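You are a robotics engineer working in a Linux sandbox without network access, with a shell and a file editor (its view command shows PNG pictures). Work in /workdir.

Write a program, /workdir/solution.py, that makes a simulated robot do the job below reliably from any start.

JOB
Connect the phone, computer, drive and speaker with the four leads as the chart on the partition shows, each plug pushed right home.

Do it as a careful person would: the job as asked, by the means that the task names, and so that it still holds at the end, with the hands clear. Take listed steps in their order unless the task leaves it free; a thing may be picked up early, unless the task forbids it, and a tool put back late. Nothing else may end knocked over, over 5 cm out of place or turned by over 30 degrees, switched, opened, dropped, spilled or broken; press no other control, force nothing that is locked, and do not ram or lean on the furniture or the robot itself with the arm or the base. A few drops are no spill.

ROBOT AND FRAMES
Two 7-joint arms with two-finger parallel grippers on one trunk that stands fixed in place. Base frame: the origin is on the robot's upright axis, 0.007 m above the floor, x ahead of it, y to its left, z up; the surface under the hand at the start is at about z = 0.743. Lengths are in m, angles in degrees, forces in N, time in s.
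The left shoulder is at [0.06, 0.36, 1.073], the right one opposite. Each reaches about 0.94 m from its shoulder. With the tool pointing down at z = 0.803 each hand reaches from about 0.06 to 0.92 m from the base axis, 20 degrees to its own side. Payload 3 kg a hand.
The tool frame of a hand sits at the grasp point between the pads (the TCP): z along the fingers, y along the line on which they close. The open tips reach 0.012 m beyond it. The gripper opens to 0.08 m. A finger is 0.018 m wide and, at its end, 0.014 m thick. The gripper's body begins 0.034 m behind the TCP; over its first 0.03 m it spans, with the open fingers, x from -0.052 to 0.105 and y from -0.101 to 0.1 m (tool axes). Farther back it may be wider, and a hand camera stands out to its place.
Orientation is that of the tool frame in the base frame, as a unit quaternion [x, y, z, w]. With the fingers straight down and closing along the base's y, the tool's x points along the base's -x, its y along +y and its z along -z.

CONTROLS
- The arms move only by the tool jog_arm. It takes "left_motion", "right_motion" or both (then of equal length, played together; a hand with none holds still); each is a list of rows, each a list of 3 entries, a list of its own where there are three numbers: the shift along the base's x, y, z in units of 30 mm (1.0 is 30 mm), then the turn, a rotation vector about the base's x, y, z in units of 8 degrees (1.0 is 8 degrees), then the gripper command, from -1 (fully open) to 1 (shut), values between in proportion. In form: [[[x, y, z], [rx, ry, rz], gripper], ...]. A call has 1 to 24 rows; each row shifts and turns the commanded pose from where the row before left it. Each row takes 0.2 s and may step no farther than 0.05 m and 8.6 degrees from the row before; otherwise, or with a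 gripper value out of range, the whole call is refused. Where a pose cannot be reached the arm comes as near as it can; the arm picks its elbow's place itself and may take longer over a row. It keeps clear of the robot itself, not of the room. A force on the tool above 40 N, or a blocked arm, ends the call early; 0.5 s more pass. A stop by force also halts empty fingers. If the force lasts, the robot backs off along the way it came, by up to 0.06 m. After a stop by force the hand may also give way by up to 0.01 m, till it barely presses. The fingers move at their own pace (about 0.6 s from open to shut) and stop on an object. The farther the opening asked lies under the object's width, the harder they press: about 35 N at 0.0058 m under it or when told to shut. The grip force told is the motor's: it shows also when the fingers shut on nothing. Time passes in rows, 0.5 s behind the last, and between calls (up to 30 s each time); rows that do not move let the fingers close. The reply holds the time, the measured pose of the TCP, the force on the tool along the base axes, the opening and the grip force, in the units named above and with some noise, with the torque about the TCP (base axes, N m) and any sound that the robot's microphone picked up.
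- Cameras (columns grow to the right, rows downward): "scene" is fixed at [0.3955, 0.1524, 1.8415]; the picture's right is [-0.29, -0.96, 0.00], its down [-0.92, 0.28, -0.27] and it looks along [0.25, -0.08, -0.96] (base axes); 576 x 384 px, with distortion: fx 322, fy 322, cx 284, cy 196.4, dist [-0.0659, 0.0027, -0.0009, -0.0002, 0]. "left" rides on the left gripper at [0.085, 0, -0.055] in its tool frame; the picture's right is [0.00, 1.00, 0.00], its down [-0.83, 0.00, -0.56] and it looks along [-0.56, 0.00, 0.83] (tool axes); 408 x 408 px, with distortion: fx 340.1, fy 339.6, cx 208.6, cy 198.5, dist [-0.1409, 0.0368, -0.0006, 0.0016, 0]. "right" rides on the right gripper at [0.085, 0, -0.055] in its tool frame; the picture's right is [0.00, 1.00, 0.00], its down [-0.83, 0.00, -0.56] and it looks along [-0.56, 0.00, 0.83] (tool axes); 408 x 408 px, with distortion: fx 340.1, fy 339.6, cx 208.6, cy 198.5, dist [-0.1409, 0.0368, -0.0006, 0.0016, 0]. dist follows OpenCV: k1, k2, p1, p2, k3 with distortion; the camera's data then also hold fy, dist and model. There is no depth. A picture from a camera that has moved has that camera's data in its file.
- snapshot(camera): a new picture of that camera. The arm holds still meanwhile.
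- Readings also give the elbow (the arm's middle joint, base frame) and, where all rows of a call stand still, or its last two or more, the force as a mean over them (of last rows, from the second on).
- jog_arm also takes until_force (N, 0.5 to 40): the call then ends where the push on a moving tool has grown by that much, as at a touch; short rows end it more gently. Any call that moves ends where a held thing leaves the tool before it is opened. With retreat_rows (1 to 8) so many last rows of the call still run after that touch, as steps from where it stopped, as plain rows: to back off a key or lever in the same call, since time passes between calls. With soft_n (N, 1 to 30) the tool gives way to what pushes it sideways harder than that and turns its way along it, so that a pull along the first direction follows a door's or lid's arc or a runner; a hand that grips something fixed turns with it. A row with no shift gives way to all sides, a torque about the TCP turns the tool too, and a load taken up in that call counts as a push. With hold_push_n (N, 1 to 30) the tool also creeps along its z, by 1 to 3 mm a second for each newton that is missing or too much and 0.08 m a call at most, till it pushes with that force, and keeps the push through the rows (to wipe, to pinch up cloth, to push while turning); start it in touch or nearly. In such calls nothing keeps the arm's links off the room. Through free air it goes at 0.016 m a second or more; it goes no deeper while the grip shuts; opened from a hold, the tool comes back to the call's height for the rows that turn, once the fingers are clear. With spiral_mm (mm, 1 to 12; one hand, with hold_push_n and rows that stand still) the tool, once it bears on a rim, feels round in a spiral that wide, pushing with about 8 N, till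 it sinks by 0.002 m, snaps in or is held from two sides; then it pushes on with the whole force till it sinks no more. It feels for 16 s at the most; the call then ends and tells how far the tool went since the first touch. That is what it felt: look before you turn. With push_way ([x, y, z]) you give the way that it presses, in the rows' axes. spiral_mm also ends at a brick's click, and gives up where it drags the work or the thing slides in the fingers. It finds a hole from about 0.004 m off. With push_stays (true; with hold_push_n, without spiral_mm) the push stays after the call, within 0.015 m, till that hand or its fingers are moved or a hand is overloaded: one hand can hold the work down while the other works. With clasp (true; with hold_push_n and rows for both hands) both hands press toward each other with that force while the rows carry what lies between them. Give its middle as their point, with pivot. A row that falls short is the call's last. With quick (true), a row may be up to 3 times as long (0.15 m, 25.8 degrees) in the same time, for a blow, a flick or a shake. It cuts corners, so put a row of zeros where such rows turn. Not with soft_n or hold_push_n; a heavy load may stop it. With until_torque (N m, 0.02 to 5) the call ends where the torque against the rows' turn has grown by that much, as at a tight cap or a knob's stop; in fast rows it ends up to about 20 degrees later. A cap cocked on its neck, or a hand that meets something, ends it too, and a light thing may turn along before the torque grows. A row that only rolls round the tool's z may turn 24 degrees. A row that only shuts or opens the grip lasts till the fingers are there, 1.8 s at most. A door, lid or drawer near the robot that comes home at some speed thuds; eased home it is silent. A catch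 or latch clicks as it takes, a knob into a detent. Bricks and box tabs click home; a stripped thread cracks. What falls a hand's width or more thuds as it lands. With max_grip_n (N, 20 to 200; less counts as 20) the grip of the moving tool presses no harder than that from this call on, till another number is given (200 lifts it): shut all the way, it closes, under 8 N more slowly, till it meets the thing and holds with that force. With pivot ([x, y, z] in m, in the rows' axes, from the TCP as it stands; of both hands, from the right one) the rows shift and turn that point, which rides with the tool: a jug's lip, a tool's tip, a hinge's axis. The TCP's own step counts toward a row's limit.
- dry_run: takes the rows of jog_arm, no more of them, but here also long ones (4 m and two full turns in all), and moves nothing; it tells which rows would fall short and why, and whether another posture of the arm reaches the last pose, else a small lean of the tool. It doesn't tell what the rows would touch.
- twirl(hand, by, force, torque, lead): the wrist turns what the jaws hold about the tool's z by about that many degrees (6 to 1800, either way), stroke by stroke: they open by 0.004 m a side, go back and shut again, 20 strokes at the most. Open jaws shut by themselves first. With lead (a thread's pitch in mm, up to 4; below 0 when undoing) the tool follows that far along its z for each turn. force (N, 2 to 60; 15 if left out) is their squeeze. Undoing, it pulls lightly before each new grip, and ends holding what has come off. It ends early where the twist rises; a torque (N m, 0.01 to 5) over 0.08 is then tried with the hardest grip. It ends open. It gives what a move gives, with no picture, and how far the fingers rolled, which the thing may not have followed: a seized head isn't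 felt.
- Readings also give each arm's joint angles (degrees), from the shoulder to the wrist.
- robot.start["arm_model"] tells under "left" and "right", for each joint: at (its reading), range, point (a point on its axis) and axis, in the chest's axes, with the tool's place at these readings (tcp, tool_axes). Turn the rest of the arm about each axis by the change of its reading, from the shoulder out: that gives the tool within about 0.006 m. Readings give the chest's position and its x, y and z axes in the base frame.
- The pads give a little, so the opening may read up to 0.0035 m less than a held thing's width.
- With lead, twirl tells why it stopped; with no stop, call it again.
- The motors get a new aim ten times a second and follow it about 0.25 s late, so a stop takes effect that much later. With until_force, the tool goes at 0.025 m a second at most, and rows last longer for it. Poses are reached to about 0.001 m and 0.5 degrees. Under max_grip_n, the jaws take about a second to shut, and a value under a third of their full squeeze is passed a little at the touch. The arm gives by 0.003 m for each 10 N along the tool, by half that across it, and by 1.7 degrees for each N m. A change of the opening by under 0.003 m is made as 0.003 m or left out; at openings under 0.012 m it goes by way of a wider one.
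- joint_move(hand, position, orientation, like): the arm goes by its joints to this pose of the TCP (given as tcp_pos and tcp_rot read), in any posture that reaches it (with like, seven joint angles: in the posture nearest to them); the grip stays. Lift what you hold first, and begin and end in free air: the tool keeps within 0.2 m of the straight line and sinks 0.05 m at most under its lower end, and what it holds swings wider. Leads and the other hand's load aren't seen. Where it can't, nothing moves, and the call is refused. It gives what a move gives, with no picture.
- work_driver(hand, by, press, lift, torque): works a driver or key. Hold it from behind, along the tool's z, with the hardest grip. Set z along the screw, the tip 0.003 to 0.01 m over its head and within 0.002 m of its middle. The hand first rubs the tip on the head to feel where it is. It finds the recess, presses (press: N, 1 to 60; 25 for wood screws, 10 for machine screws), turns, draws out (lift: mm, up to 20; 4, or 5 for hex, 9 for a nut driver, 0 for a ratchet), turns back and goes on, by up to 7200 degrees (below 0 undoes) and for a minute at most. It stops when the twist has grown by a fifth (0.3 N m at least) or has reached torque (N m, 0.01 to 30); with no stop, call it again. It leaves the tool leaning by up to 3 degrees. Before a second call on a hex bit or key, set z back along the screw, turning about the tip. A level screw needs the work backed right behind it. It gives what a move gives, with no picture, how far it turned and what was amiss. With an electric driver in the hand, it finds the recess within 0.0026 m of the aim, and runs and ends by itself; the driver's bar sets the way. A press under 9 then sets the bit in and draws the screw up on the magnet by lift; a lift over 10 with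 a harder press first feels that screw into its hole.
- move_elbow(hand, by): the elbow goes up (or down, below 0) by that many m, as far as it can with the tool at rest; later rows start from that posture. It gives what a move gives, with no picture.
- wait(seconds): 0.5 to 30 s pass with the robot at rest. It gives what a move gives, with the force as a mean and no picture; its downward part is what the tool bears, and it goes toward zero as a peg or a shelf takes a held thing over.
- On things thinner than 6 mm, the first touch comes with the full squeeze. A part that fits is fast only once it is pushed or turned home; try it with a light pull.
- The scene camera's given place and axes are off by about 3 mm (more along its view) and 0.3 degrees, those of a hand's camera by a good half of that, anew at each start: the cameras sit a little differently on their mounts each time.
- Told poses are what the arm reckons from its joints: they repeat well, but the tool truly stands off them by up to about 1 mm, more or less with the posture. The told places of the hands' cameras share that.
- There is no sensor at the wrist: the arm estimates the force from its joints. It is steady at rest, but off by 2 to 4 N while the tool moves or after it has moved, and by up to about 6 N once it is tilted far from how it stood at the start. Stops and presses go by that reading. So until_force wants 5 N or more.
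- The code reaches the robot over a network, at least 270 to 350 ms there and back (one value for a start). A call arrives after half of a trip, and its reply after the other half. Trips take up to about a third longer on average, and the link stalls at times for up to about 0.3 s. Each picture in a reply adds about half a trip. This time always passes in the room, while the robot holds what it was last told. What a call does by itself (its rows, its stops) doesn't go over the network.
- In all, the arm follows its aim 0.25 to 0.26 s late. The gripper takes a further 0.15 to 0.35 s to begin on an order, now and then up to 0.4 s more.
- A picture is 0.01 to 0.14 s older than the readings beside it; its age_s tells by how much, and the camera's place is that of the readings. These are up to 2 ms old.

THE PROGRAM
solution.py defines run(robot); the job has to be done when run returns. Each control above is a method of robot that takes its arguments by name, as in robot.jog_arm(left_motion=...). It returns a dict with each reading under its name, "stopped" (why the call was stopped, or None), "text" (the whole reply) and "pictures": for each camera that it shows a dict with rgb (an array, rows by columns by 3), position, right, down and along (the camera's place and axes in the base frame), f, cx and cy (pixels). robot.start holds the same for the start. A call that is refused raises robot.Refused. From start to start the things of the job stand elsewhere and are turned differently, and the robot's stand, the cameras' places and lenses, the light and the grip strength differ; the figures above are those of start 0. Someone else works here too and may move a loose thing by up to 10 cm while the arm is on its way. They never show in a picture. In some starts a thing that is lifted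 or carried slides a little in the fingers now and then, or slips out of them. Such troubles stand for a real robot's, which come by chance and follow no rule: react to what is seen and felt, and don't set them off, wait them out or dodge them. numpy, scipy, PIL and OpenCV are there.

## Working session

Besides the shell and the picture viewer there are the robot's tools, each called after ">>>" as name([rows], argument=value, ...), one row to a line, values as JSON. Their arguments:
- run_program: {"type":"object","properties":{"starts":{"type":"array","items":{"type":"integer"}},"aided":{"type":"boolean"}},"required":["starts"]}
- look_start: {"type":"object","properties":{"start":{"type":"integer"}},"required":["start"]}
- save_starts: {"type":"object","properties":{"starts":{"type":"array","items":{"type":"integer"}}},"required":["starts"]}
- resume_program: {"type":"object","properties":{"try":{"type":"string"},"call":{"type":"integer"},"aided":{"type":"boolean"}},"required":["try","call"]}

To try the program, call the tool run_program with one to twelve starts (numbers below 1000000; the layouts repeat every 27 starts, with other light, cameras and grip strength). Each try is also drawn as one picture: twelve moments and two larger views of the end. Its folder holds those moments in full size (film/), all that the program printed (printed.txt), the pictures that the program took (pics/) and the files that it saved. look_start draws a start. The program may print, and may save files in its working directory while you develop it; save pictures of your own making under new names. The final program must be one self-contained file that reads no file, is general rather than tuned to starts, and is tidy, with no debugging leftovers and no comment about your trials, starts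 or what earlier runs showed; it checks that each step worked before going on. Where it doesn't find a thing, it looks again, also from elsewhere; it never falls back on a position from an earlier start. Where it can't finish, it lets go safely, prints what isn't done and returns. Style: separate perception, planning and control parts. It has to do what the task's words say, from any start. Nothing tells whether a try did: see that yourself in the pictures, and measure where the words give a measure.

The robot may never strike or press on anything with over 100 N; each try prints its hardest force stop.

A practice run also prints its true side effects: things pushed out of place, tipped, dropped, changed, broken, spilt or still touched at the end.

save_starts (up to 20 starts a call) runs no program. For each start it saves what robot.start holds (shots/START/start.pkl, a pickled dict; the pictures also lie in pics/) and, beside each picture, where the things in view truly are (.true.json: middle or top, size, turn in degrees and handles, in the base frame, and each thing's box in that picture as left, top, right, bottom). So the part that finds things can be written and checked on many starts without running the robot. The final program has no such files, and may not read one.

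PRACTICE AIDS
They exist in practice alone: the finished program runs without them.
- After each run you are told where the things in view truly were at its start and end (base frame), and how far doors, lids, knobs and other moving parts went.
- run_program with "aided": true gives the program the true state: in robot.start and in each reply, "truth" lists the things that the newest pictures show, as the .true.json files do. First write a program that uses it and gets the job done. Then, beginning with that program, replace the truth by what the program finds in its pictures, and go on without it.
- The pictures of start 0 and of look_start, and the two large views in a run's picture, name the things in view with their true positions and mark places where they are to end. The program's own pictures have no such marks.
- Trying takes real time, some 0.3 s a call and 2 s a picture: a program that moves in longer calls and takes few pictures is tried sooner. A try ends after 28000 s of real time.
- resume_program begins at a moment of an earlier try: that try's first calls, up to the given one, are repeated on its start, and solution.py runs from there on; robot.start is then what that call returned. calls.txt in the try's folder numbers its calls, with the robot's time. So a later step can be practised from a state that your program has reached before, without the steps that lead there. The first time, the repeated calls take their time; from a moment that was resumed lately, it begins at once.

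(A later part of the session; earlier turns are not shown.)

```bash
cd /workdir && ls && wc -l src/*.py && cat build.sh && ls runs | tail -30
```

```text
armsim.py
build.sh
callno.py
dev.py
draw.py
e1.py
e2.py
e3.py
e4.py
ecommon.py
ed.py
exp
lab.py
lay.py
layouts.pkl
lib0.py
mklay.py
mkres.py
mont.py
offline.py
pick.py
pics
row0.py
rows.pkl
runs
shots
show.py
sol.py
solution.py
src
src_019
src_028
src_030
start0
t_aim.py
t_bend.py
t_cost.py
t_depth.py
t_elbow.py
t_fc.py
t_fc2.py
t_guard.py
t_hold.py
t_lead.py
t_loc.py
t_mount.py
t_rod.py
t_roll.py
t_row.py
t_snag.py
t_trace.py
tmp
tr.py
  213 src/a_parts.py
  296 src/b_camera.py
  289 src/c_leads.py
   68 src/d1_rod.py
  362 src/d2_plan.py
  175 src/e_arms.py
  418 src/f_job.py
 1821 total
#!/bin/bash
cd /workdir; cat src/*.py | grep -v '^ *note(' > sol.py
if [ "$1" = final ]; then cp sol.py solution.py; else cat src/*.py exp/dbg.py > solution.py; fi
023_start153
024_start153
025_start155
026_start155
027_start154
028_start199
028_start202
028_start203
028_start206
028_start207
028_start208
028_start209
028_start210
028_start211
028_start212
028_start213
028_start215
029_start203
030_start297
030_start298
030_start299
030_start300
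030_start301
030_start302
030_start303
030_start304
030_start305
030_start306
030_start308
030_start309
```

```bash
cd /workdir && cat src/f_job.py
```

```text
# ======================================================================================
# The job
# ======================================================================================

MOST_STEPS = 48
PROBES = 0.0018 * np.array([(0, 0), (0, 1), (0, -1), (1, 0), (-1, 0), (0, 2), (0, -2), (0, 3), (0, -3)])    # in y, z
PUSHES = (13, 17, 20, 23, 25, 27, 29, 30, 31, 32, 32, 32)       # in N


class Job:
    """Looks, plans one step, takes it and looks again, till all plugs are home."""

    def __init__(self, robot):
        self.arms = Arms(robot)
        self.wiring = {}        # for each lead's colour, its two sockets
        self.home = set()       # the sockets whose plugs were felt to go home
        self.history = []       # the steps taken, and whether they worked
        self.cartridges = np.zeros((0, 5))

    # ---- moving ----------------------------------------------------------------------

    def rest(self, side):
        pose = np.r_[self.arms.shoulder(side) + RESTS[side], 0, 0, 0]
        if norm(self.arms.pose(side)[:3] - pose[:3]) > 0.01:
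            self.arms.fly(side, pose)

    def travel(self, side, pose):
        """Take a hand to a pose in free air, with the other one out of its way."""
        self.rest("left" if side == "right" else "right")
        self.arms.fly(side, [np.r_[pose[:2], max(pose[2], 0.18), pose[3:]], pose])

    def ease(self, side, path, step=0.012):
        """Move slowly, giving up at a touch or where the hand doesn't get there."""
        if not self.arms.move(side, path, step, until_force=10):
            raise Setback("the hand met something or lost its hold")
        miss = self.arms.pose(side) - np.atleast_2d(path)[-1]
        if norm(miss[:3]) > 0.006 or norm(miss[3:]) > 5:
            raise Setback("the arm didn't reach")

    # ---- looking ---------------------------------------------------------------------

    def look_from(self, poses):
        """Pictures from both hands; the one that stands farther to the other's side moves first."""
        arms = self.arms
        order = sorted(poses, key=lambda side: SIDES[side] * (arms.pose(side) - poses[side])[1])
        for side in order:
            arms.ask_opening(side, FULL_OPENING)
            arms.fly(side, poses[side])
        if norm((arms.pose(order[0]) - poses[order[0]])[:3]) > 0.02:
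            arms.fly(order[0], poses[order[0]])
        return [arms.look(side) for side in poses]

    def find_desk(self):
        arms = self.arms
        views = [arms.view(side, arms.robot.start["pictures"][side]) for side in SIDES]
        for ahead, aside in ((0.72, 0.1), (0.64, 0.0), (0.80, 0.2), (0.72, -0.1), (0.72, 0.25)):
            frame = find_row(views, DESK_HEIGHT)
            if frame:
                arms.frame = frame
                frame = refine_row(self.look_from({side: looking_at((0, y, SOCKET_HEIGHT), 0.24, 0, 8)
                                                   for side, y in zip(SIDES, (0.29, -0.04))}), frame)
            arms.frame = frame or Frame()
            if frame:
                return
            views = self.look_from({side: looking_at((ahead, aside + 0.17 * sign, DESK_HEIGHT), 0.38, 0, 0)
                                    for side, sign in SIDES.items()})
        raise Setback("the sockets weren't found")

    def study_chart(self):
        for (distance, y), side in product(((0.55, -0.02), (0.50, 0.03), (0.62, -0.07)), ("right", "left")):
            target = np.array([CHART_X, y, 0.15])
            self.travel(side, looking_at(target, distance, heading_of(target - self.arms.shoulder(side)), 38))
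            self.wiring = read_chart(self.arms.look(side)) or {}
            if self.wiring:
                return
        raise Setback("the chart couldn't be read")

    def hiding(self):
        return [box_corners(box) for box in self.cartridges[:1]]

    def survey(self, aside):
        """The leads as they lie now; one that isn't made out is looked for from other places."""
        leads, views = {}, []
        for x, y, distance, lean, last in ((-0.11, 0.10, 0.47, -15, False), (-0.16, 0.04, 0.45, -32, False),
                                           (-0.15, 0.17, 0.42, -5, True)):
            views += self.look_from({side: looking_at((x, y + aside + 0.18 * sign, 0), distance, 0, lean)
                                     for side, sign in SIDES.items()})
            cartridges = find_cartridges(views[1:] + views[:1])
            if len(cartridges):
                self.cartridges = cartridges
            for colour, sockets in self.wiring.items():
                if colour in leads:
                    continue
                known = {socket: Plug.seated(colour, socket) for socket in self.home if last}
                seated = [seated_plug(views, colour, socket) or known.get(socket) for socket in sockets]
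                lead = find_lead(views, colour, sockets[0].kind, list(filter(None, seated)), self.hiding(), last)
                if lead:
                    leads[colour] = lead
                    self.home -= set(sockets) - {plug.socket for plug in lead.plugs}
            note("survey", views=views, leads=leads)
            if len(leads) == len(self.wiring):
                break
        mark_layers(views[:2], leads)
        return leads

    def inspect(self):
        """Look closely at all plugs; one that stands out of its socket no longer counts as home."""
        plugs = sorted(((colour, socket) for colour, sockets in self.wiring.items() for socket in sockets),
                       key=lambda plug: -plug[1].y)
        while plugs:
            group = [(colour, socket) for colour, socket in plugs if socket.y > plugs[0][1].y - 0.16]
            target = np.array([-0.01, np.mean([socket.y for _, socket in group]), SOCKET_HEIGHT])
            side = min(SIDES, key=lambda side: norm(self.arms.shoulder(side) - target))
            self.travel(side, looking_at(target, 0.22, 0, -12))
            view = self.arms.look(side)
            for colour, socket in group:
                plug = seated_plug([view], colour, socket)
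                note("inspect", name=socket.name, out=plug.pose[0] + BODY / 2 if plug else "None", views=[view])
                if not plug or plug.pose[0] < -BODY / 2 - 0.004:
                    self.home.discard(socket)
            plugs = plugs[len(group):]

    # ---- taking hold and letting go --------------------------------------------------

    def close_on(self, side, widths):
        if np.abs(self.arms.grip(side, 0) + PAD_GIVE - np.array(widths)).min() > 0.0016:
            raise Setback("the fingers didn't get a proper hold")

    def grip_at(self, side, pose, widths, boxes):
        """Feel down to the pose, or to the desk under it, and take hold of a thing of one of those widths."""
        arms = self.arms
        if clearance(pose[None], arms.opening(side), boxes)[0] < -0.002:
            raise Setback("there is no room for the hand")
        self.ease(side, np.r_[pose[:2], max(arms.pose(side)[2] - 0.01, pose[2] + 0.02), pose[3:]])
        if arms.move(side, moved(pose, (0, 0, 0.007)), 0.006, until_force=8):
            arms.move(side, moved(pose, (0, 0, -0.004)), 0.0015, until_force=6)
        note("down", side=side, pose=pose)
        if arms.pose(side)[2] > pose[2] + 0.006:
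            raise Setback("the fingers didn't get down")
        arms.shift(side, (0, 0, 0.0004))
        self.close_on(side, widths)

    def tip_over(self, side, kind, way):
        """Push a plug that stands on its narrow side between the fingers over onto its face."""
        start = self.arms.pose(side)
        self.arms.grip(side, kind.height + 0.014)
        self.ease(side, [np.r_[start[:2] + ahead * way, TIP + kind.width + rise, start[3], 0, 0]
                         for ahead, rise in ((0, -0.006), (0.006, -0.006), (0.018, 0.002), (0.026, 0.002))], 0.002)

    def take_plug(self, step, planner):
        """Look closely at a plug and grip it; gives its pose against the hand's."""
        arms, grasp, side, kind = self.arms, step.grasp, step.grasp.side, step.plug.kind

        def grasp_pose(plug):
            x, y, z, yaw = plug.pose[:4]
            pose = carried(grasp.pose, step.plug.pose, np.r_[x, y, max(z - 0.004, kind.height / 2), yaw, 0, 0])
            pose[3] = grasp.pose[3] + wrap(pose[3] - grasp.pose[3])
            return pose

        views = [arms.look(side)]
        plug = find_again(views[0], step.plug, self.hiding())
        self.ease(side, moved(grasp_pose(plug or step.plug), (0, 0, 0.05)))
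        views.append(arms.look(side))
        plug = find_again(views[1], step.plug, self.hiding()) or plug
        if not plug:
            raise Setback("the plug is no longer there")
        plug = locate_plug(views[::-1], plug, self.hiding())
        note("located", side=side, plug=plug, views=views)
        self.grip_at(side, grasp_pose(plug), (kind.width, kind.height), planner.boxes)
        if not kind.round and arms.opening(side) < (kind.width + kind.height) / 2 - PAD_GIVE:
            self.tip_over(side, kind, planner.way_to_tip(plug, arms.pose(side)))
            raise Setback("the plug lay on its side")
        hold = carried(plug.pose, arms.pose(side), ORIGIN) * [1, 0, 1, 0, 0.7 * (kind is USB), 1]
        for pose in planner.way_out(plug, arms.pose(side), arms.opening(side)):
            arms.move(side, pose, 0.005, until_force=10)
        return hold

    def take_cable(self, step, boxes):
        side, pose = step.grasp.side, step.grasp.pose
        self.ease(side, moved(pose, (0, 0, 0.05)))
        tip = pose[:3] + TIP * tool_axes(pose[3:])[:, 2]
        offset = locate_cable(self.arms.look(side), step.colour, tip, pose[3])
        if offset is None:
            raise Setback("the cable is no longer there")
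        self.grip_at(side, moved(pose, offset), [self.wiring[step.colour][0].kind.cable], boxes)

    def carry(self, side, colour, target, planner):
        arms = self.arms
        start, width = arms.pose(side), arms.opening(side)
        height = planner.carry_height(colour, start, target, width)
        self.ease(side, [np.r_[pose[:2], height, pose[3:]] for pose in (start, target)])
        if arms.opening(side) < width - 0.0015:
            raise Setback("the lead slipped from the fingers")

    def rise(self, side):
        """Bring an open hand up; if a lead comes along with it, gives the heading toward that lead's slack."""
        arms, start = self.arms, self.arms.pose(side)
        arms.move(side, [moved(start, (0, 0, rise)) for rise in (0.005, 0.012, 0.02, 0.03)])
        free = arms.move(side, np.r_[start[:2], 0.16, start[3:]], until_force=9)
        view = arms.look(side)
        note("risen", side=side, free=str(free), snag=str(find_snag(view, self.hiding())), views=[view])
        if not free and norm(arms.force(side)[:2]) > 6:
            return heading_of(arms.force(side))
        return find_snag(view, self.hiding())

    def let_go(self, side, boxes):
        """Open and come up; a lead that clings to the fingers is slackened till it falls off."""
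        arms = self.arms
        if norm(arms.force(side)) > 8:
            arms.shift(side, ARM_GIVE * arms.force(side), 0.004)
        if arms.grips[side] == 1:
            arms.grip(side, max(arms.opening(side) + 0.010, 0.016))
        heading = self.rise(side)
        for opening, aside in ((arms.opening(side), 0), (0.05, 30), (0.01, -50), (0.06, 60)):
            if heading is None:
                return
            here = arms.pose(side)
            there = np.r_[here[:2] + 0.04 * direction(heading + aside), 0.03, here[3] + aside / 2, 0, 0]
            while there[2] < 0.16 and clearance(np.linspace(there, here, 5)[:-1], opening, boxes).min() < 0.008:
                there[2] += 0.01
            if there[2] < 0.16:
                arms.move(side, there, until_force=7)
            arms.grip(side, opening)
            heading = self.rise(side)

    def lay_down(self, side, boxes):
        """Lower what the hand holds as far as there is room, and leave it there."""
        arms = self.arms
        if arms.holds(side):
            pose = arms.pose(side)
            while pose[2] > TIP + 0.004 and clearance(pose[None], arms.opening(side) + 0.012, boxes)[0] > 0.003:
                pose[2] -= 0.001
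            arms.move(side, pose, 0.004, until_force=6)
        self.let_go(side, boxes)

    # ---- plugging in -----------------------------------------------------------------

    def aim(self, step, hold):
        """By a picture of both, the hand's poses at which the held plug may be at its socket, the likeliest first."""
        side, socket = step.grasp.side, step.socket
        view, hand = self.arms.look(side), self.arms.pose(side)
        expected = replace(step.plug, pose=carried(hold, ORIGIN, hand))
        seen, overlap, aside = sight_plug_and_socket(view, expected, hand, socket)
        note("hold", side=side, hold=hold, seen=seen, overlap=overlap, plug=expected, views=[view])
        if overlap > 0.7 and abs(seen[0] - hold[0]) > 0.007:
            raise Setback("the plug has slid in the fingers")
        if overlap > 0.7 and not socket.kind.round:
            hold = np.r_[hold[:4], np.clip(seen[4], *sorted((0, -step.grasp.pose[4]))), hold[5]]
        as_taken, as_seen = ([moved(hand_at_mouth(socket, way), (0, aside + y, z)) for y, z in PROBES]
                             for way in (hold, np.where([0, 0, 1, 0, 0, 1], seen, hold)))
        if overlap > 0.6 and np.any(np.abs(seen - hold)[[2, 5]] > (0.004, 8)):
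            return as_taken[:1] + as_seen + as_taken[1:]
        return as_taken

    def enter(self, side, kind, mouths):
        """Feel for the socket's opening at those poses; gives how far the plug has gone in."""
        arms, enough = self.arms, min(kind.nose - 0.007, 0.0047)
        for mouth in mouths:
            for x in (-0.008, -0.006):
                arms.move(side, moved(mouth, (x, 0, 0)), 0.006, until_force=10)
            arms.shift(side, (0.006 + kind.nose + 0.003, 0, 0), 0.0015, until_force=11)
            depth = arms.pose(side)[0] - mouth[0]
            note("probe", side=side, depth=depth, off=(mouth - mouths[0])[1:3], lean=mouth[5] / 1000, at=(arms.pose(side) - mouth)[1:3])
            if arms.opening(side) < kind.width - 0.003:
                raise Setback("the plug slipped from the fingers")
            if depth > enough:
                return depth
            enough = min(enough, max(depth, -0.003) + 0.38 * kind.nose)
            arms.shift(side, (-0.008 - max(depth, 0), 0, 0), 0.004)
        raise Setback("the plug didn't go in")

    def push_straight(self, side, farthest):
        """Push harder and harder, giving way to side forces, till a snap is heard or the hand is at that x."""
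        arms = self.arms
        # An arm gives least along the line from its shoulder, so a straight push has to be asked for askew.
        way = np.array([1, arms.shoulder(side)[1] - arms.pose(side)[1], 0.15])
        for index, force in enumerate(PUSHES):
            if "snap" in arms.sounds or arms.pose(side)[0] > farthest:
                break
            felt = arms.force(side)
            ahead = min((force + felt[0]) * 1.6 * ARM_GIVE, 0.002 if index else 0.006)
            rocking = direction(135 * index) * 2.5 * (force > 27)
            moving = arms.shift(side, ahead * way + np.r_[0, felt[1:] + rocking] * ARM_GIVE, 0.002)
            note("push", side=side, short=farthest - arms.pose(side)[0])
            if not moving:
                break
        arms.shift(side, min(arms.force(side)[0] + 3, 0) * 1.3 * ARM_GIVE * way, 0.004)
        note("eased", side=side)
        return "snap" in arms.sounds

    def regrip(self, side, kind, pose):
        self.arms.grip(side, kind.width + 0.007)
        self.ease(side, pose, 0.004)
        self.arms.grip(side, 0)

    def seat(self, side, socket, way):
        """Push a plug that has entered its socket the rest of the way; if need be, from behind by its boot."""
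        start = self.arms.pose(side)
        if not self.push_straight(side, start[0] + way + 0.002):
            behind = np.r_[start[0] - BODY / 2 - FINGER_HALF_WIDTH, start[1], SOCKET_HEIGHT + 0.005, 0, 0, LEAN]
            self.regrip(side, socket.kind, behind)
            if not self.push_straight(side, start[0]):
                self.regrip(side, socket.kind, np.r_[start[0] + way / 2, behind[1:]])
                raise Setback("the plug didn't go home")
        self.home.add(socket)

    def withdraw(self, side, colour, planner):
        """Take a held plug back from the sockets to where it can be laid down and taken anew."""
        arms = self.arms
        if arms.holds(side):
            with suppress(Setback):
                arms.move(side, np.r_[-0.05, arms.pose(side)[1:]], 0.003, until_force=30)
                self.carry(side, colour, planner.spare_place(colour, side, arms.pose(side)), planner)

    def plug_in(self, step, hold, planner):
        side, socket = step.grasp.side, step.socket
        facing = moved(hand_at_mouth(socket, hold), (-STAND_OFF, 0, 0))
        self.carry(side, step.colour, facing, planner)
        try:
            self.ease(side, facing)
            self.arms.sounds.clear()
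            self.seat(side, socket, socket.kind.nose - self.enter(side, socket.kind, self.aim(step, hold)))
        except Setback:
            self.withdraw(side, step.colour, planner)
            raise
        self.let_go(side, planner.boxes)

    def reseat(self, plug, planner):
        """Push home a plug that sits part of the way in its socket, or else take it out."""
        arms, side = self.arms, planner.sides_for(plug.socket)[0]
        pose = plug.pose + [-0.003, 0, 0.007, 0, 0, LEAN]
        arms.ask_opening(side, plug.kind.width + 0.010)
        self.travel(side, np.r_[pose[:2], 0.10, pose[3:]])
        self.ease(side, pose)
        self.close_on(side, [plug.kind.width])
        try:
            arms.sounds.clear()
            self.seat(side, plug.socket, -BODY / 2 - plug.pose[0] + 0.001)
        except Setback:
            self.withdraw(side, plug.colour, planner)
            raise
        self.let_go(side, planner.boxes)

    # ---- the whole job ---------------------------------------------------------------

    def take_step(self, step, planner):
        side, pose = step.grasp.side, step.grasp.pose
        self.arms.ask_opening(side, step.grasp.opening)
        self.travel(side, np.r_[pose[:2], 0.13, pose[3], 0, -8])
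        self.arms.place_elbow(side, [pose, step.target, moved(step.target, (0.04 * bool(step.socket), 0, 0.13))])
        hold = self.take_plug(step, planner) if step.plug else self.take_cable(step, planner.boxes)
        if step.socket:
            self.plug_in(step, hold, planner)
        else:
            self.carry(side, step.colour, step.target, planner)
            self.lay_down(side, planner.boxes)

    def attempt(self, action, subject, planner):
        """Whether an action worked; if it didn't, the hand has let go and come up again."""
        try:
            action(subject, planner)
            return True
        except Setback as setback:
            print(f"{subject.colour} lead: {setback}; looking again")
            side = min(SIDES, key=lambda side: self.arms.pose(side)[2])
            note("setback", side=side)
            self.lay_down(side, planner.boxes)
            return False

    def open_ends(self):
        return [(colour, socket) for colour, sockets in self.wiring.items() for socket in sockets
                if socket not in self.home]

    def connect_all(self):
        reseated, stances = [], [0.0, -0.09, -0.04]
        for _ in range(MOST_STEPS):
            if not self.open_ends():
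                self.inspect()
            if not self.open_ends():
                return
            leads = self.survey(stances[0])
            planner = Planner(leads, self.wiring, self.cartridges, {side: self.arms.shoulder(side) for side in SIDES},
                              self.history)
            unsure = [plug for lead in leads.values() for plug in lead.plugs
                      if plug.socket and plug.socket not in self.home and reseated.count(plug.socket) < 3]
            if unsure:
                note("press", name=unsure[0].socket.name)
                reseated.append(unsure[0].socket)
                self.attempt(self.reseat, unsure[0], planner)
                continue
            step = planner.next_step()
            note("plan", planner=planner, step=step)
            if step:
                self.history.append((step, self.attempt(self.take_step, step, planner)))
            elif len(stances) > 1:
                stances.pop(0)
            else:
                raise Setback("no way was found to get at the rest")


def run(robot):
    job = Job(robot)
    note("job", job=job)
    try:
        job.find_desk()
        job.study_chart()
        job.connect_all()
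    except Setback as setback:
        print(f"Stopped: {setback}")
    for side in sorted(SIDES, key=lambda side: job.arms.pose(side)[2]):
        with suppress(Setback):
            job.rest(side)
    if not job.wiring:
        print("Not done: no lead is connected")
    for colour, socket in job.open_ends():
        print(f"Not done: the {colour} lead isn't home in {socket.name}")
```

```bash
cd /workdir && ls runs/030_start297 && cat runs/030_start297/printed.txt | cut -c1-220 | head -70; grep -n STOP runs/030_start*/log.txt | cut -c1-260 | head -40
```

```text
calls.txt
film
film.png
log.pkl
log.txt
pics
printed.txt
solution.py
b~ y~! R G y b~ b~ y~ y~ r~ R! R! R! r~ R! R! r~ r~ R! R! r~ R G Y! Y! y! y~ Y! Y! y! y~ Y! Y! y! y~ y Y Y B! B! b! b~ B! B! B B real 1989 cpu 254 elbow 0.46
runs/030_start297/log.txt:3:  STOP 6 stopped in row 8 (left hand): the force on the tool changed by as much as was asked; the commanded pose now lies on the row's line, as far along as the tool got
runs/030_start297/log.txt:15:  STOP 8 stopped in row 6 (left hand): the arm was blocked; the commanded pose is now the measured one
runs/030_start297/log.txt:19:  STOP None stopped in row 4 (left hand): the arm was blocked (forearm on something outside); the commanded pose is now the measured one
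runs/030_start297/log.txt:21:  STOP None stopped (left hand): the arm was blocked; the commanded pose is now the measured one
runs/030_start297/log.txt:24:  STOP None stopped (left hand): the arm was blocked (forearm on something outside); the commanded pose is now the measured one
runs/030_start297/log.txt:26:  STOP None stopped (left hand): the arm was blocked; the commanded pose is now the measured one
runs/030_start297/log.txt:28:  STOP None stopped in row 9 (left hand): the arm was blocked (forearm on something outside); the commanded pose is now the measured one
runs/030_start298/log.txt:2:  STOP 6 stopped in row 8 (right hand): the force on the tool changed by as much as was asked; the commanded pose now lies on the row's line, as far along as the tool got
runs/030_start298/log.txt:113:  STOP 6 stopped in row 7 (left hand): the force on the tool passed its limit at 40 N (the readings are from after the stop); the commanded pose is now the measured one
runs/030_start299/log.txt:3:  STOP 6 stopped in row 7 (left hand): the force on the tool changed by as much as was asked; the commanded pose now lies on the row's line, as far along as the tool got
runs/030_start300/log.txt:2:  STOP 6 stopped in row 8 (right hand): the force on the tool changed by as much as was asked; the commanded pose now lies on the row's line, as far along as the tool got
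runs/030_start301/log.txt:3:  STOP 6 stopped in row 8 (right hand): the force on the tool changed by as much as was asked; the commanded pose now lies on the row's line, as far along as the tool got
runs/030_start302/log.txt:4:  STOP 6 stopped in row 8 (left hand): the force on the tool changed by as much as was asked; the commanded pose now lies on the row's line, as far along as the tool got
runs/030_start303/log.txt:2:  STOP 6 stopped in row 8 (left hand): the force on the tool changed by as much as was asked; the commanded pose now lies on the row's line, as far along as the tool got
runs/030_start304/log.txt:5:  STOP 6 stopped in row 8 (left hand): the force on the tool changed by as much as was asked; the commanded pose now lies on the row's line, as far along as the tool got
runs/030_start305/log.txt:4:  STOP 6 stopped in row 7 (left hand): the force on the tool changed by as much as was asked; the commanded pose now lies on the row's line, as far along as the tool got
runs/030_start305/log.txt:28:  STOP 6 stopped in row 8 (left hand): the force on the tool passed its limit at 40 N (the readings are from after the stop); the commanded pose is now the measured one
runs/030_start306/log.txt:2:  STOP 6 stopped in row 8 (right hand): the force on the tool changed by as much as was asked; the commanded pose now lies on the row's line, as far along as the tool got
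runs/030_start308/log.txt:2:  STOP 6 stopped in row 8 (right hand): the force on the tool changed by as much as was asked; the commanded pose now lies on the row's line, as far along as the tool got
runs/030_start309/log.txt:3:  STOP 6 stopped in row 8 (right hand): the force on the tool changed by as much as was asked; the commanded pose now lies on the row's line, as far along as the tool got
```

```bash
cd /workdir && cat exp/dbg.py && cat src/e_arms.py
```

```text
import pickle,time,builtins
np.set_printoptions(suppress=True,precision=1,linewidth=250)
_S={'log':[],'f':None,'seq':[]}
def mm(p): return np.asarray(p)*([1000]*3+[1]*3)[:len(p)]
def _w(*a):
    if _S['f'] is None: _S['f']=open('log.txt','w')
    builtins.print(*a,file=_S['f'],flush=True)
def print(*a):
    _w('PRINT',*a)
    if 'looking again' in a[0]: _S['seq'][-1]+='!'
    else: builtins.print(*a)
def _plug(p): return p and (p.colour,p.pose,p.socket and p.socket.name)
def _leads(L): return {c:([_plug(p) for p in l.plugs],l.line,set(l.under)) for c,l in L.items()}
def _truth(p):
    F=_S['job'].arms.frame; T=[t for t in _S.get('truth') or [] if t['name']==p.colour+' plug']
    if not T: return ''
    t=min(T,key=lambda t:norm(F.from_base(t['centre'])-p.pose[:3]))
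    e=(p.points([{'red':-.0005,'green':.002}.get(p.colour,.0015),0,0])-F.from_base(t['centre']))@axes_of((p.pose[3],0,0))
    return f"ERR {e*1000} {wrap(p.pose[3]-t['yaw']-90+F.yaw):.1f} tilt {t['tilt']}"
def note(tag,**k):
    if tag=='job':
        _S['job']=k['job']; A=k['job'].arms
        def look(side):
            r=A.robot.snapshot(camera=side); _S['truth']=r.get('truth'); _S['n']=_S.get('n',0)+1
            v=A.view(side,r['pictures'][side]); v.n=_S['n']; v.truth=r.get('truth'); return v
        A.look=look; call=A.call; _S['elbow']=0
        def call2(*a,**k):
            r=call(*a,**k); _S['elbow']=max(_S['elbow'],A.frame.from_base(A.reply['left_elbow'])[1] if A.frame.yaw else 0)
            t=A.reply['stopped']; key=t and re.sub(r'left|right|[^a-z ]','',t)[:60]
            if t and ('until_force' not in k or key not in _S.setdefault('keys',set())): _S.setdefault('keys',set()).add(key); _w('  STOP',k.get('until_force'),t[:200])
            return r
        A.call=call2; return
    J=_S['job']; A=J.arms; rec={'tag':tag,'frame':(A.frame.origin,A.frame.yaw),'step':len(J.history),'t':A.reply['time_s']}; s=k.get('side')
    if 'views' in k: rec['views']=[({a:b for a,b in v.picture.items() if a!='rgb'},v.n,v.mount,v.opening,v.truth) for v in k['views']]
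    if 'plug' in k: rec['plug']=_plug(k['plug'])
    if s: rec['hand']=A.pose(s)
    rec.update({a:b for a,b in k.items() if isinstance(b,(int,float,str,np.ndarray))})
    pics=[v.n for v in k.get('views',[])]
    if tag=='press': _S['seq'].append('P')
    if tag=='survey':
        rec['leads']=_leads(k['leads'])
        if len(k['leads'])<4: _w('  survey',pics,'only',list(k['leads']))
        _S['pics']=pics
    elif tag=='plan':
        P,st=k['planner'],k['step']; rec['leads']=_leads(P.leads); rec['ink']=J.cartridges; rec['shoulders']=P.shoulders
        if st:
            rec['plan']=(st.colour,st.link,(st.grasp.side,st.grasp.pose,st.grasp.opening,st.grasp.risk),st.target,st.socket and st.socket.name,st.cost,st.outcome)
            _w(f"#{len(J.history)} t={A.reply['time_s']:.0f} {_S['pics']} {st.grasp.side} {st.colour}{st.link} -> {st.socket.name if st.socket else mm(st.target).round()} grasp {mm(st.grasp.pose).round()} risk {st.grasp.risk:.2f} cost {st.cost:.2f}")
            _S['seq'].append(st.colour[0].upper() if st.socket else st.colour[0]+('' if st.plug else '~'))
    elif tag=='located': _w('  located',pics,mm(k['plug'].pose),_truth(k['plug']))
    elif tag=='hold': _w('  hold',pics,mm(k['hold'])[[0,2,5]],'seen',mm(k['seen'])[[0,1,2,4,5]],'%.2f'%k['overlap'],'w',A.opening(s),_truth(k['plug']))
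    elif tag in('push','eased'): _w('  '+tag,'%.1f'%(k.get('short',0)*1e3),A.force(s),*A.sounds,A.reply['stopped'] or '')
    elif tag=='down': _w('  down',mm(A.pose(s)-k['pose'])[:3],bool(A.reply['stopped']),'J',np.round(A.reply[s+'_joint angles']),'elbow %.2f'%A.frame.from_base(A.reply[s+'_elbow'])[1])
    elif tag=='setback': _w('  at',mm(A.pose(s)),A.force(s),A.opening(s),A.reply['stopped'],A.reply[s+'_joint angles'])
    else: _w('  '+tag,pics or '',{a:(np.round(np.asarray(b)*1000,1).tolist() if not isinstance(b,str) else b) for a,b in k.items() if a not in('side','views','plug')},*([A.force(s),A.sounds or '',bool(A.reply['stopped'])] if s else []))
    _S['log'].append(rec)
_run=run
def run(robot):
    t=time.time()
    try: _run(robot)
    finally:
        pickle.dump(_S['log'],open('log.pkl','wb')); builtins.print(' '.join(_S['seq']),'real %.0f cpu %.0f elbow %.2f'%(time.time()-t,time.process_time(),_S['elbow']))


# ======================================================================================
# Control
# ======================================================================================

RESTS = {"left": (0.42, -0.02, 0.18), "right": (0.29, -0.17, 0.11)}      # from the shoulders
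ELBOW_LIMIT = 0.39      # in y; much beyond it the arm touches the wall


class Setback(Exception):
    """A step did not work out."""


class Linkage:
    """A model of an arm's joints, in the base frame."""

    def __init__(self, model, chest):
        self.readings, self.ranges = np.array(model["at"]), np.array(model["range"])
        self.points = np.vstack([model["point"], model["tcp"]]) + chest
        self.axes = np.vstack([model["axis"], model["tool_axes"]])

    def bent(self, angles):
        """At those angles: the places of the joints and the TCP, the tool's axes and how each joint moves the tool."""
        points, axes = self.points.copy(), self.axes.copy()
        for joint, angle in enumerate(np.radians(angles - self.readings)):
            rotation = cv2.Rodrigues(-angle * axes[joint])[0]
            points[joint:] = points[joint] + (points[joint:] - points[joint]) @ rotation
            axes[joint:] = axes[joint:] @ rotation
        return points, axes[7:].T, np.c_[np.cross(axes[:7], points[7] - points[:7]), axes[:7]].T

    def reaching(self, angles, place, axes):
        """The angles nearest to these that bring the tool to a pose close by."""
        for _ in range(2):
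            points, now, slopes = self.bent(angles)
            miss = np.r_[place - points[7], Rotation.from_matrix(axes @ now.T).as_rotvec()]
            angles = angles + np.degrees(slopes.T @ np.linalg.solve(slopes @ slopes.T + 1e-4 * np.eye(6), miss))
        return angles

    def postures(self, angles):
        """Other angles that leave the tool where it is, with the elbow swung to either side."""
        points, axes, slopes = self.bent(angles)
        for way in np.outer((1, -1), np.linalg.svd(slopes)[2][-1]):
            swung = angles
            for _ in range(6):
                free = np.linalg.svd(self.bent(swung)[2])[2][-1]
                way = free * np.sign(free @ way)
                swung = self.reaching(swung + 12 * way, points[7], axes)
                yield swung

    def awkwardness(self, angles, frame, poses):
        """Along a path, how near the elbow gets to the wall and the joints to their stops, and how far it sags."""
        worst = np.zeros(3)
        for place, axes in zip(frame.to_base(poses[:, :3]), frame.axes @ tool_axes(poses[:, 3:])):
            angles = self.reaching(angles, place, axes)
            shoulder, elbow, wrist = frame.from_base(self.bent(angles)[0][[1, 3, 5]])
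            overrun = np.max((angles[:, None] - self.ranges) * [-1, 1])
            sag = (elbow - shoulder)[:2] @ direction(heading_of(wrist - shoulder) + 90)
            worst = np.maximum(worst, [(elbow[1] - ELBOW_LIMIT) / 0.015, overrun / 10 + 1, abs(sag) / 0.1])
        return worst @ worst


class Arms:
    """Both arms, moved and read in a chosen frame."""

    def __init__(self, robot):
        self.robot, self.reply, self.frame = robot, robot.start, Frame()
        self.grips = {side: -1.0 for side in SIDES}
        self.sounds = set()
        self.mounts = {side: find_mount(robot.start["pictures"][side], self.opening(side)) for side in SIDES}
        self.linkages = {side: Linkage(robot.start["arm_model"][side], robot.start["chest position"]) for side in SIDES}

    def opening(self, side):
        return self.reply[f"{side}_grip_width"]

    def holds(self, side):
        return self.grips[side] == 1 and self.opening(side) > 0.0015

    def force(self, side):
        return np.array(self.reply[f"{side}_contact_force"]) @ self.frame.axes

    def angles(self, side):
        return np.array(self.reply[f"{side}_joint angles"])

    def shoulder(self, side):
        return self.frame.from_base(self.linkages[side].points[0])

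    def pose(self, side):
        place = self.frame.from_base(self.reply[f"{side}_tcp_pos"])
        angles = tool_angles(self.frame.axes.T @ Rotation.from_quat(self.reply[f"{side}_tcp_rot"]).as_matrix())
        angles[0] = wrist_yaw(side, self.shoulder(side), place, angles[0])
        return np.r_[place, angles]

    def view(self, side, picture):
        return View(picture, self.frame, self.mounts[side], self.opening(side))

    def look(self, side):
        return self.view(side, self.robot.snapshot(camera=side)["pictures"][side])

    def poses_along(self, side, path, step):
        poses = [self.pose(side)]
        for target in np.atleast_2d(path):
            change = target - poses[-1]
            count = int(max(norm(change[:3]) / step, norm(change[3:]) / 7)) + 1
            poses += list(np.linspace(poses[-1], target, count + 1)[1:])
        return np.array(poses)

    def rows(self, side, path, step):
        poses = self.poses_along(side, path, step)
        turned = Rotation.from_matrix(self.frame.axes @ tool_axes(poses[:, 3:]))
        shifts = np.diff(poses[:, :3], axis=0) @ self.frame.axes.T / 0.03
        turns = (turned[1:] * turned[:-1].inv()).as_rotvec(degrees=True) / 8
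        return [[shift, rotation, self.grips[side]] for shift, rotation in zip(shifts.tolist(), turns.tolist())]

    def call(self, control, **arguments):
        """False if the call was stopped."""
        try:
            self.reply = control(**arguments)
        except self.robot.Refused as refusal:
            raise Setback(f"a move was refused ({refusal})") from None
        self.sounds.update(re.findall(r"\w+", str(self.reply.get("heard", ""))))
        return not self.reply["stopped"]

    def jog(self, side, rows, **options):
        return all(self.call(self.robot.jog_arm, **{f"{side}_motion": rows[first:first + 24]}, **options)
                   for first in range(0, len(rows), 24))

    def move(self, side, path, step=0.045, **options):
        return self.jog(side, self.rows(side, path, step), **options)

    def shift(self, side, by, step=0.045, **options):
        return self.move(side, moved(self.pose(side), by), step, **options)

    def ask_opening(self, side, opening):
        """The opening that the fingers go to with the next move."""
        self.grips[side] = float(np.clip(1 - 2 * opening / FULL_OPENING, -1, 1))

    def grip(self, side, opening):
        self.ask_opening(side, opening)
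        self.jog(side, [[[0, 0, 0], [0, 0, 0], self.grips[side]]])
        return self.opening(side)

    def better_posture(self, side, path):
        """The joint angles, with the tool where it is, from which the arm would do clearly better along a path."""
        linkage, poses = self.linkages[side], self.poses_along(side, path, 0.045)
        poses = poses[stretch(self.shoulder(side), poses) < REACH]
        best, bound = None, linkage.awkwardness(self.angles(side), self.frame, poses) - 0.8
        for posture in linkage.postures(self.angles(side)) if bound > 0 else ():
            score = linkage.awkwardness(posture, self.frame, poses)
            if score < bound:
                best, bound = posture, score
        return best

    def place_elbow(self, side, path):
        """With the hand in free air, swing the elbow to where it does best along a path that is to come."""
        start = self.pose(side)
        for _ in range(4):
            angles, posture = self.angles(side), self.better_posture(side, np.vstack([start, path]))
            if posture is None:
                break
            if abs(angles[1]) < 5:      # with two of the shoulder's axes in line, no other posture is found
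                way = np.linalg.pinv(self.linkages[side].bent(angles)[2])[1, :3] @ self.frame.axes
                self.shift(side, way / (way @ way) * np.radians(-8 - angles[1]))
                continue
            with suppress(Setback):
                self.call(self.robot.joint_move, hand=side, position=list(self.reply[f"{side}_tcp_pos"]),
                          orientation=list(self.reply[f"{side}_tcp_rot"]), like=posture.tolist())
            note("tuck", was=str(angles), ask=str(posture), now=str(self.reply[f"{side}_joint angles"]), gain=side)
        if norm((self.pose(side) - start)[:3]) > 0.01:
            self.move(side, start)

    def fly(self, side, path):
        """Move through free air."""
        self.place_elbow(side, path)
        return self.move(side, path)
```

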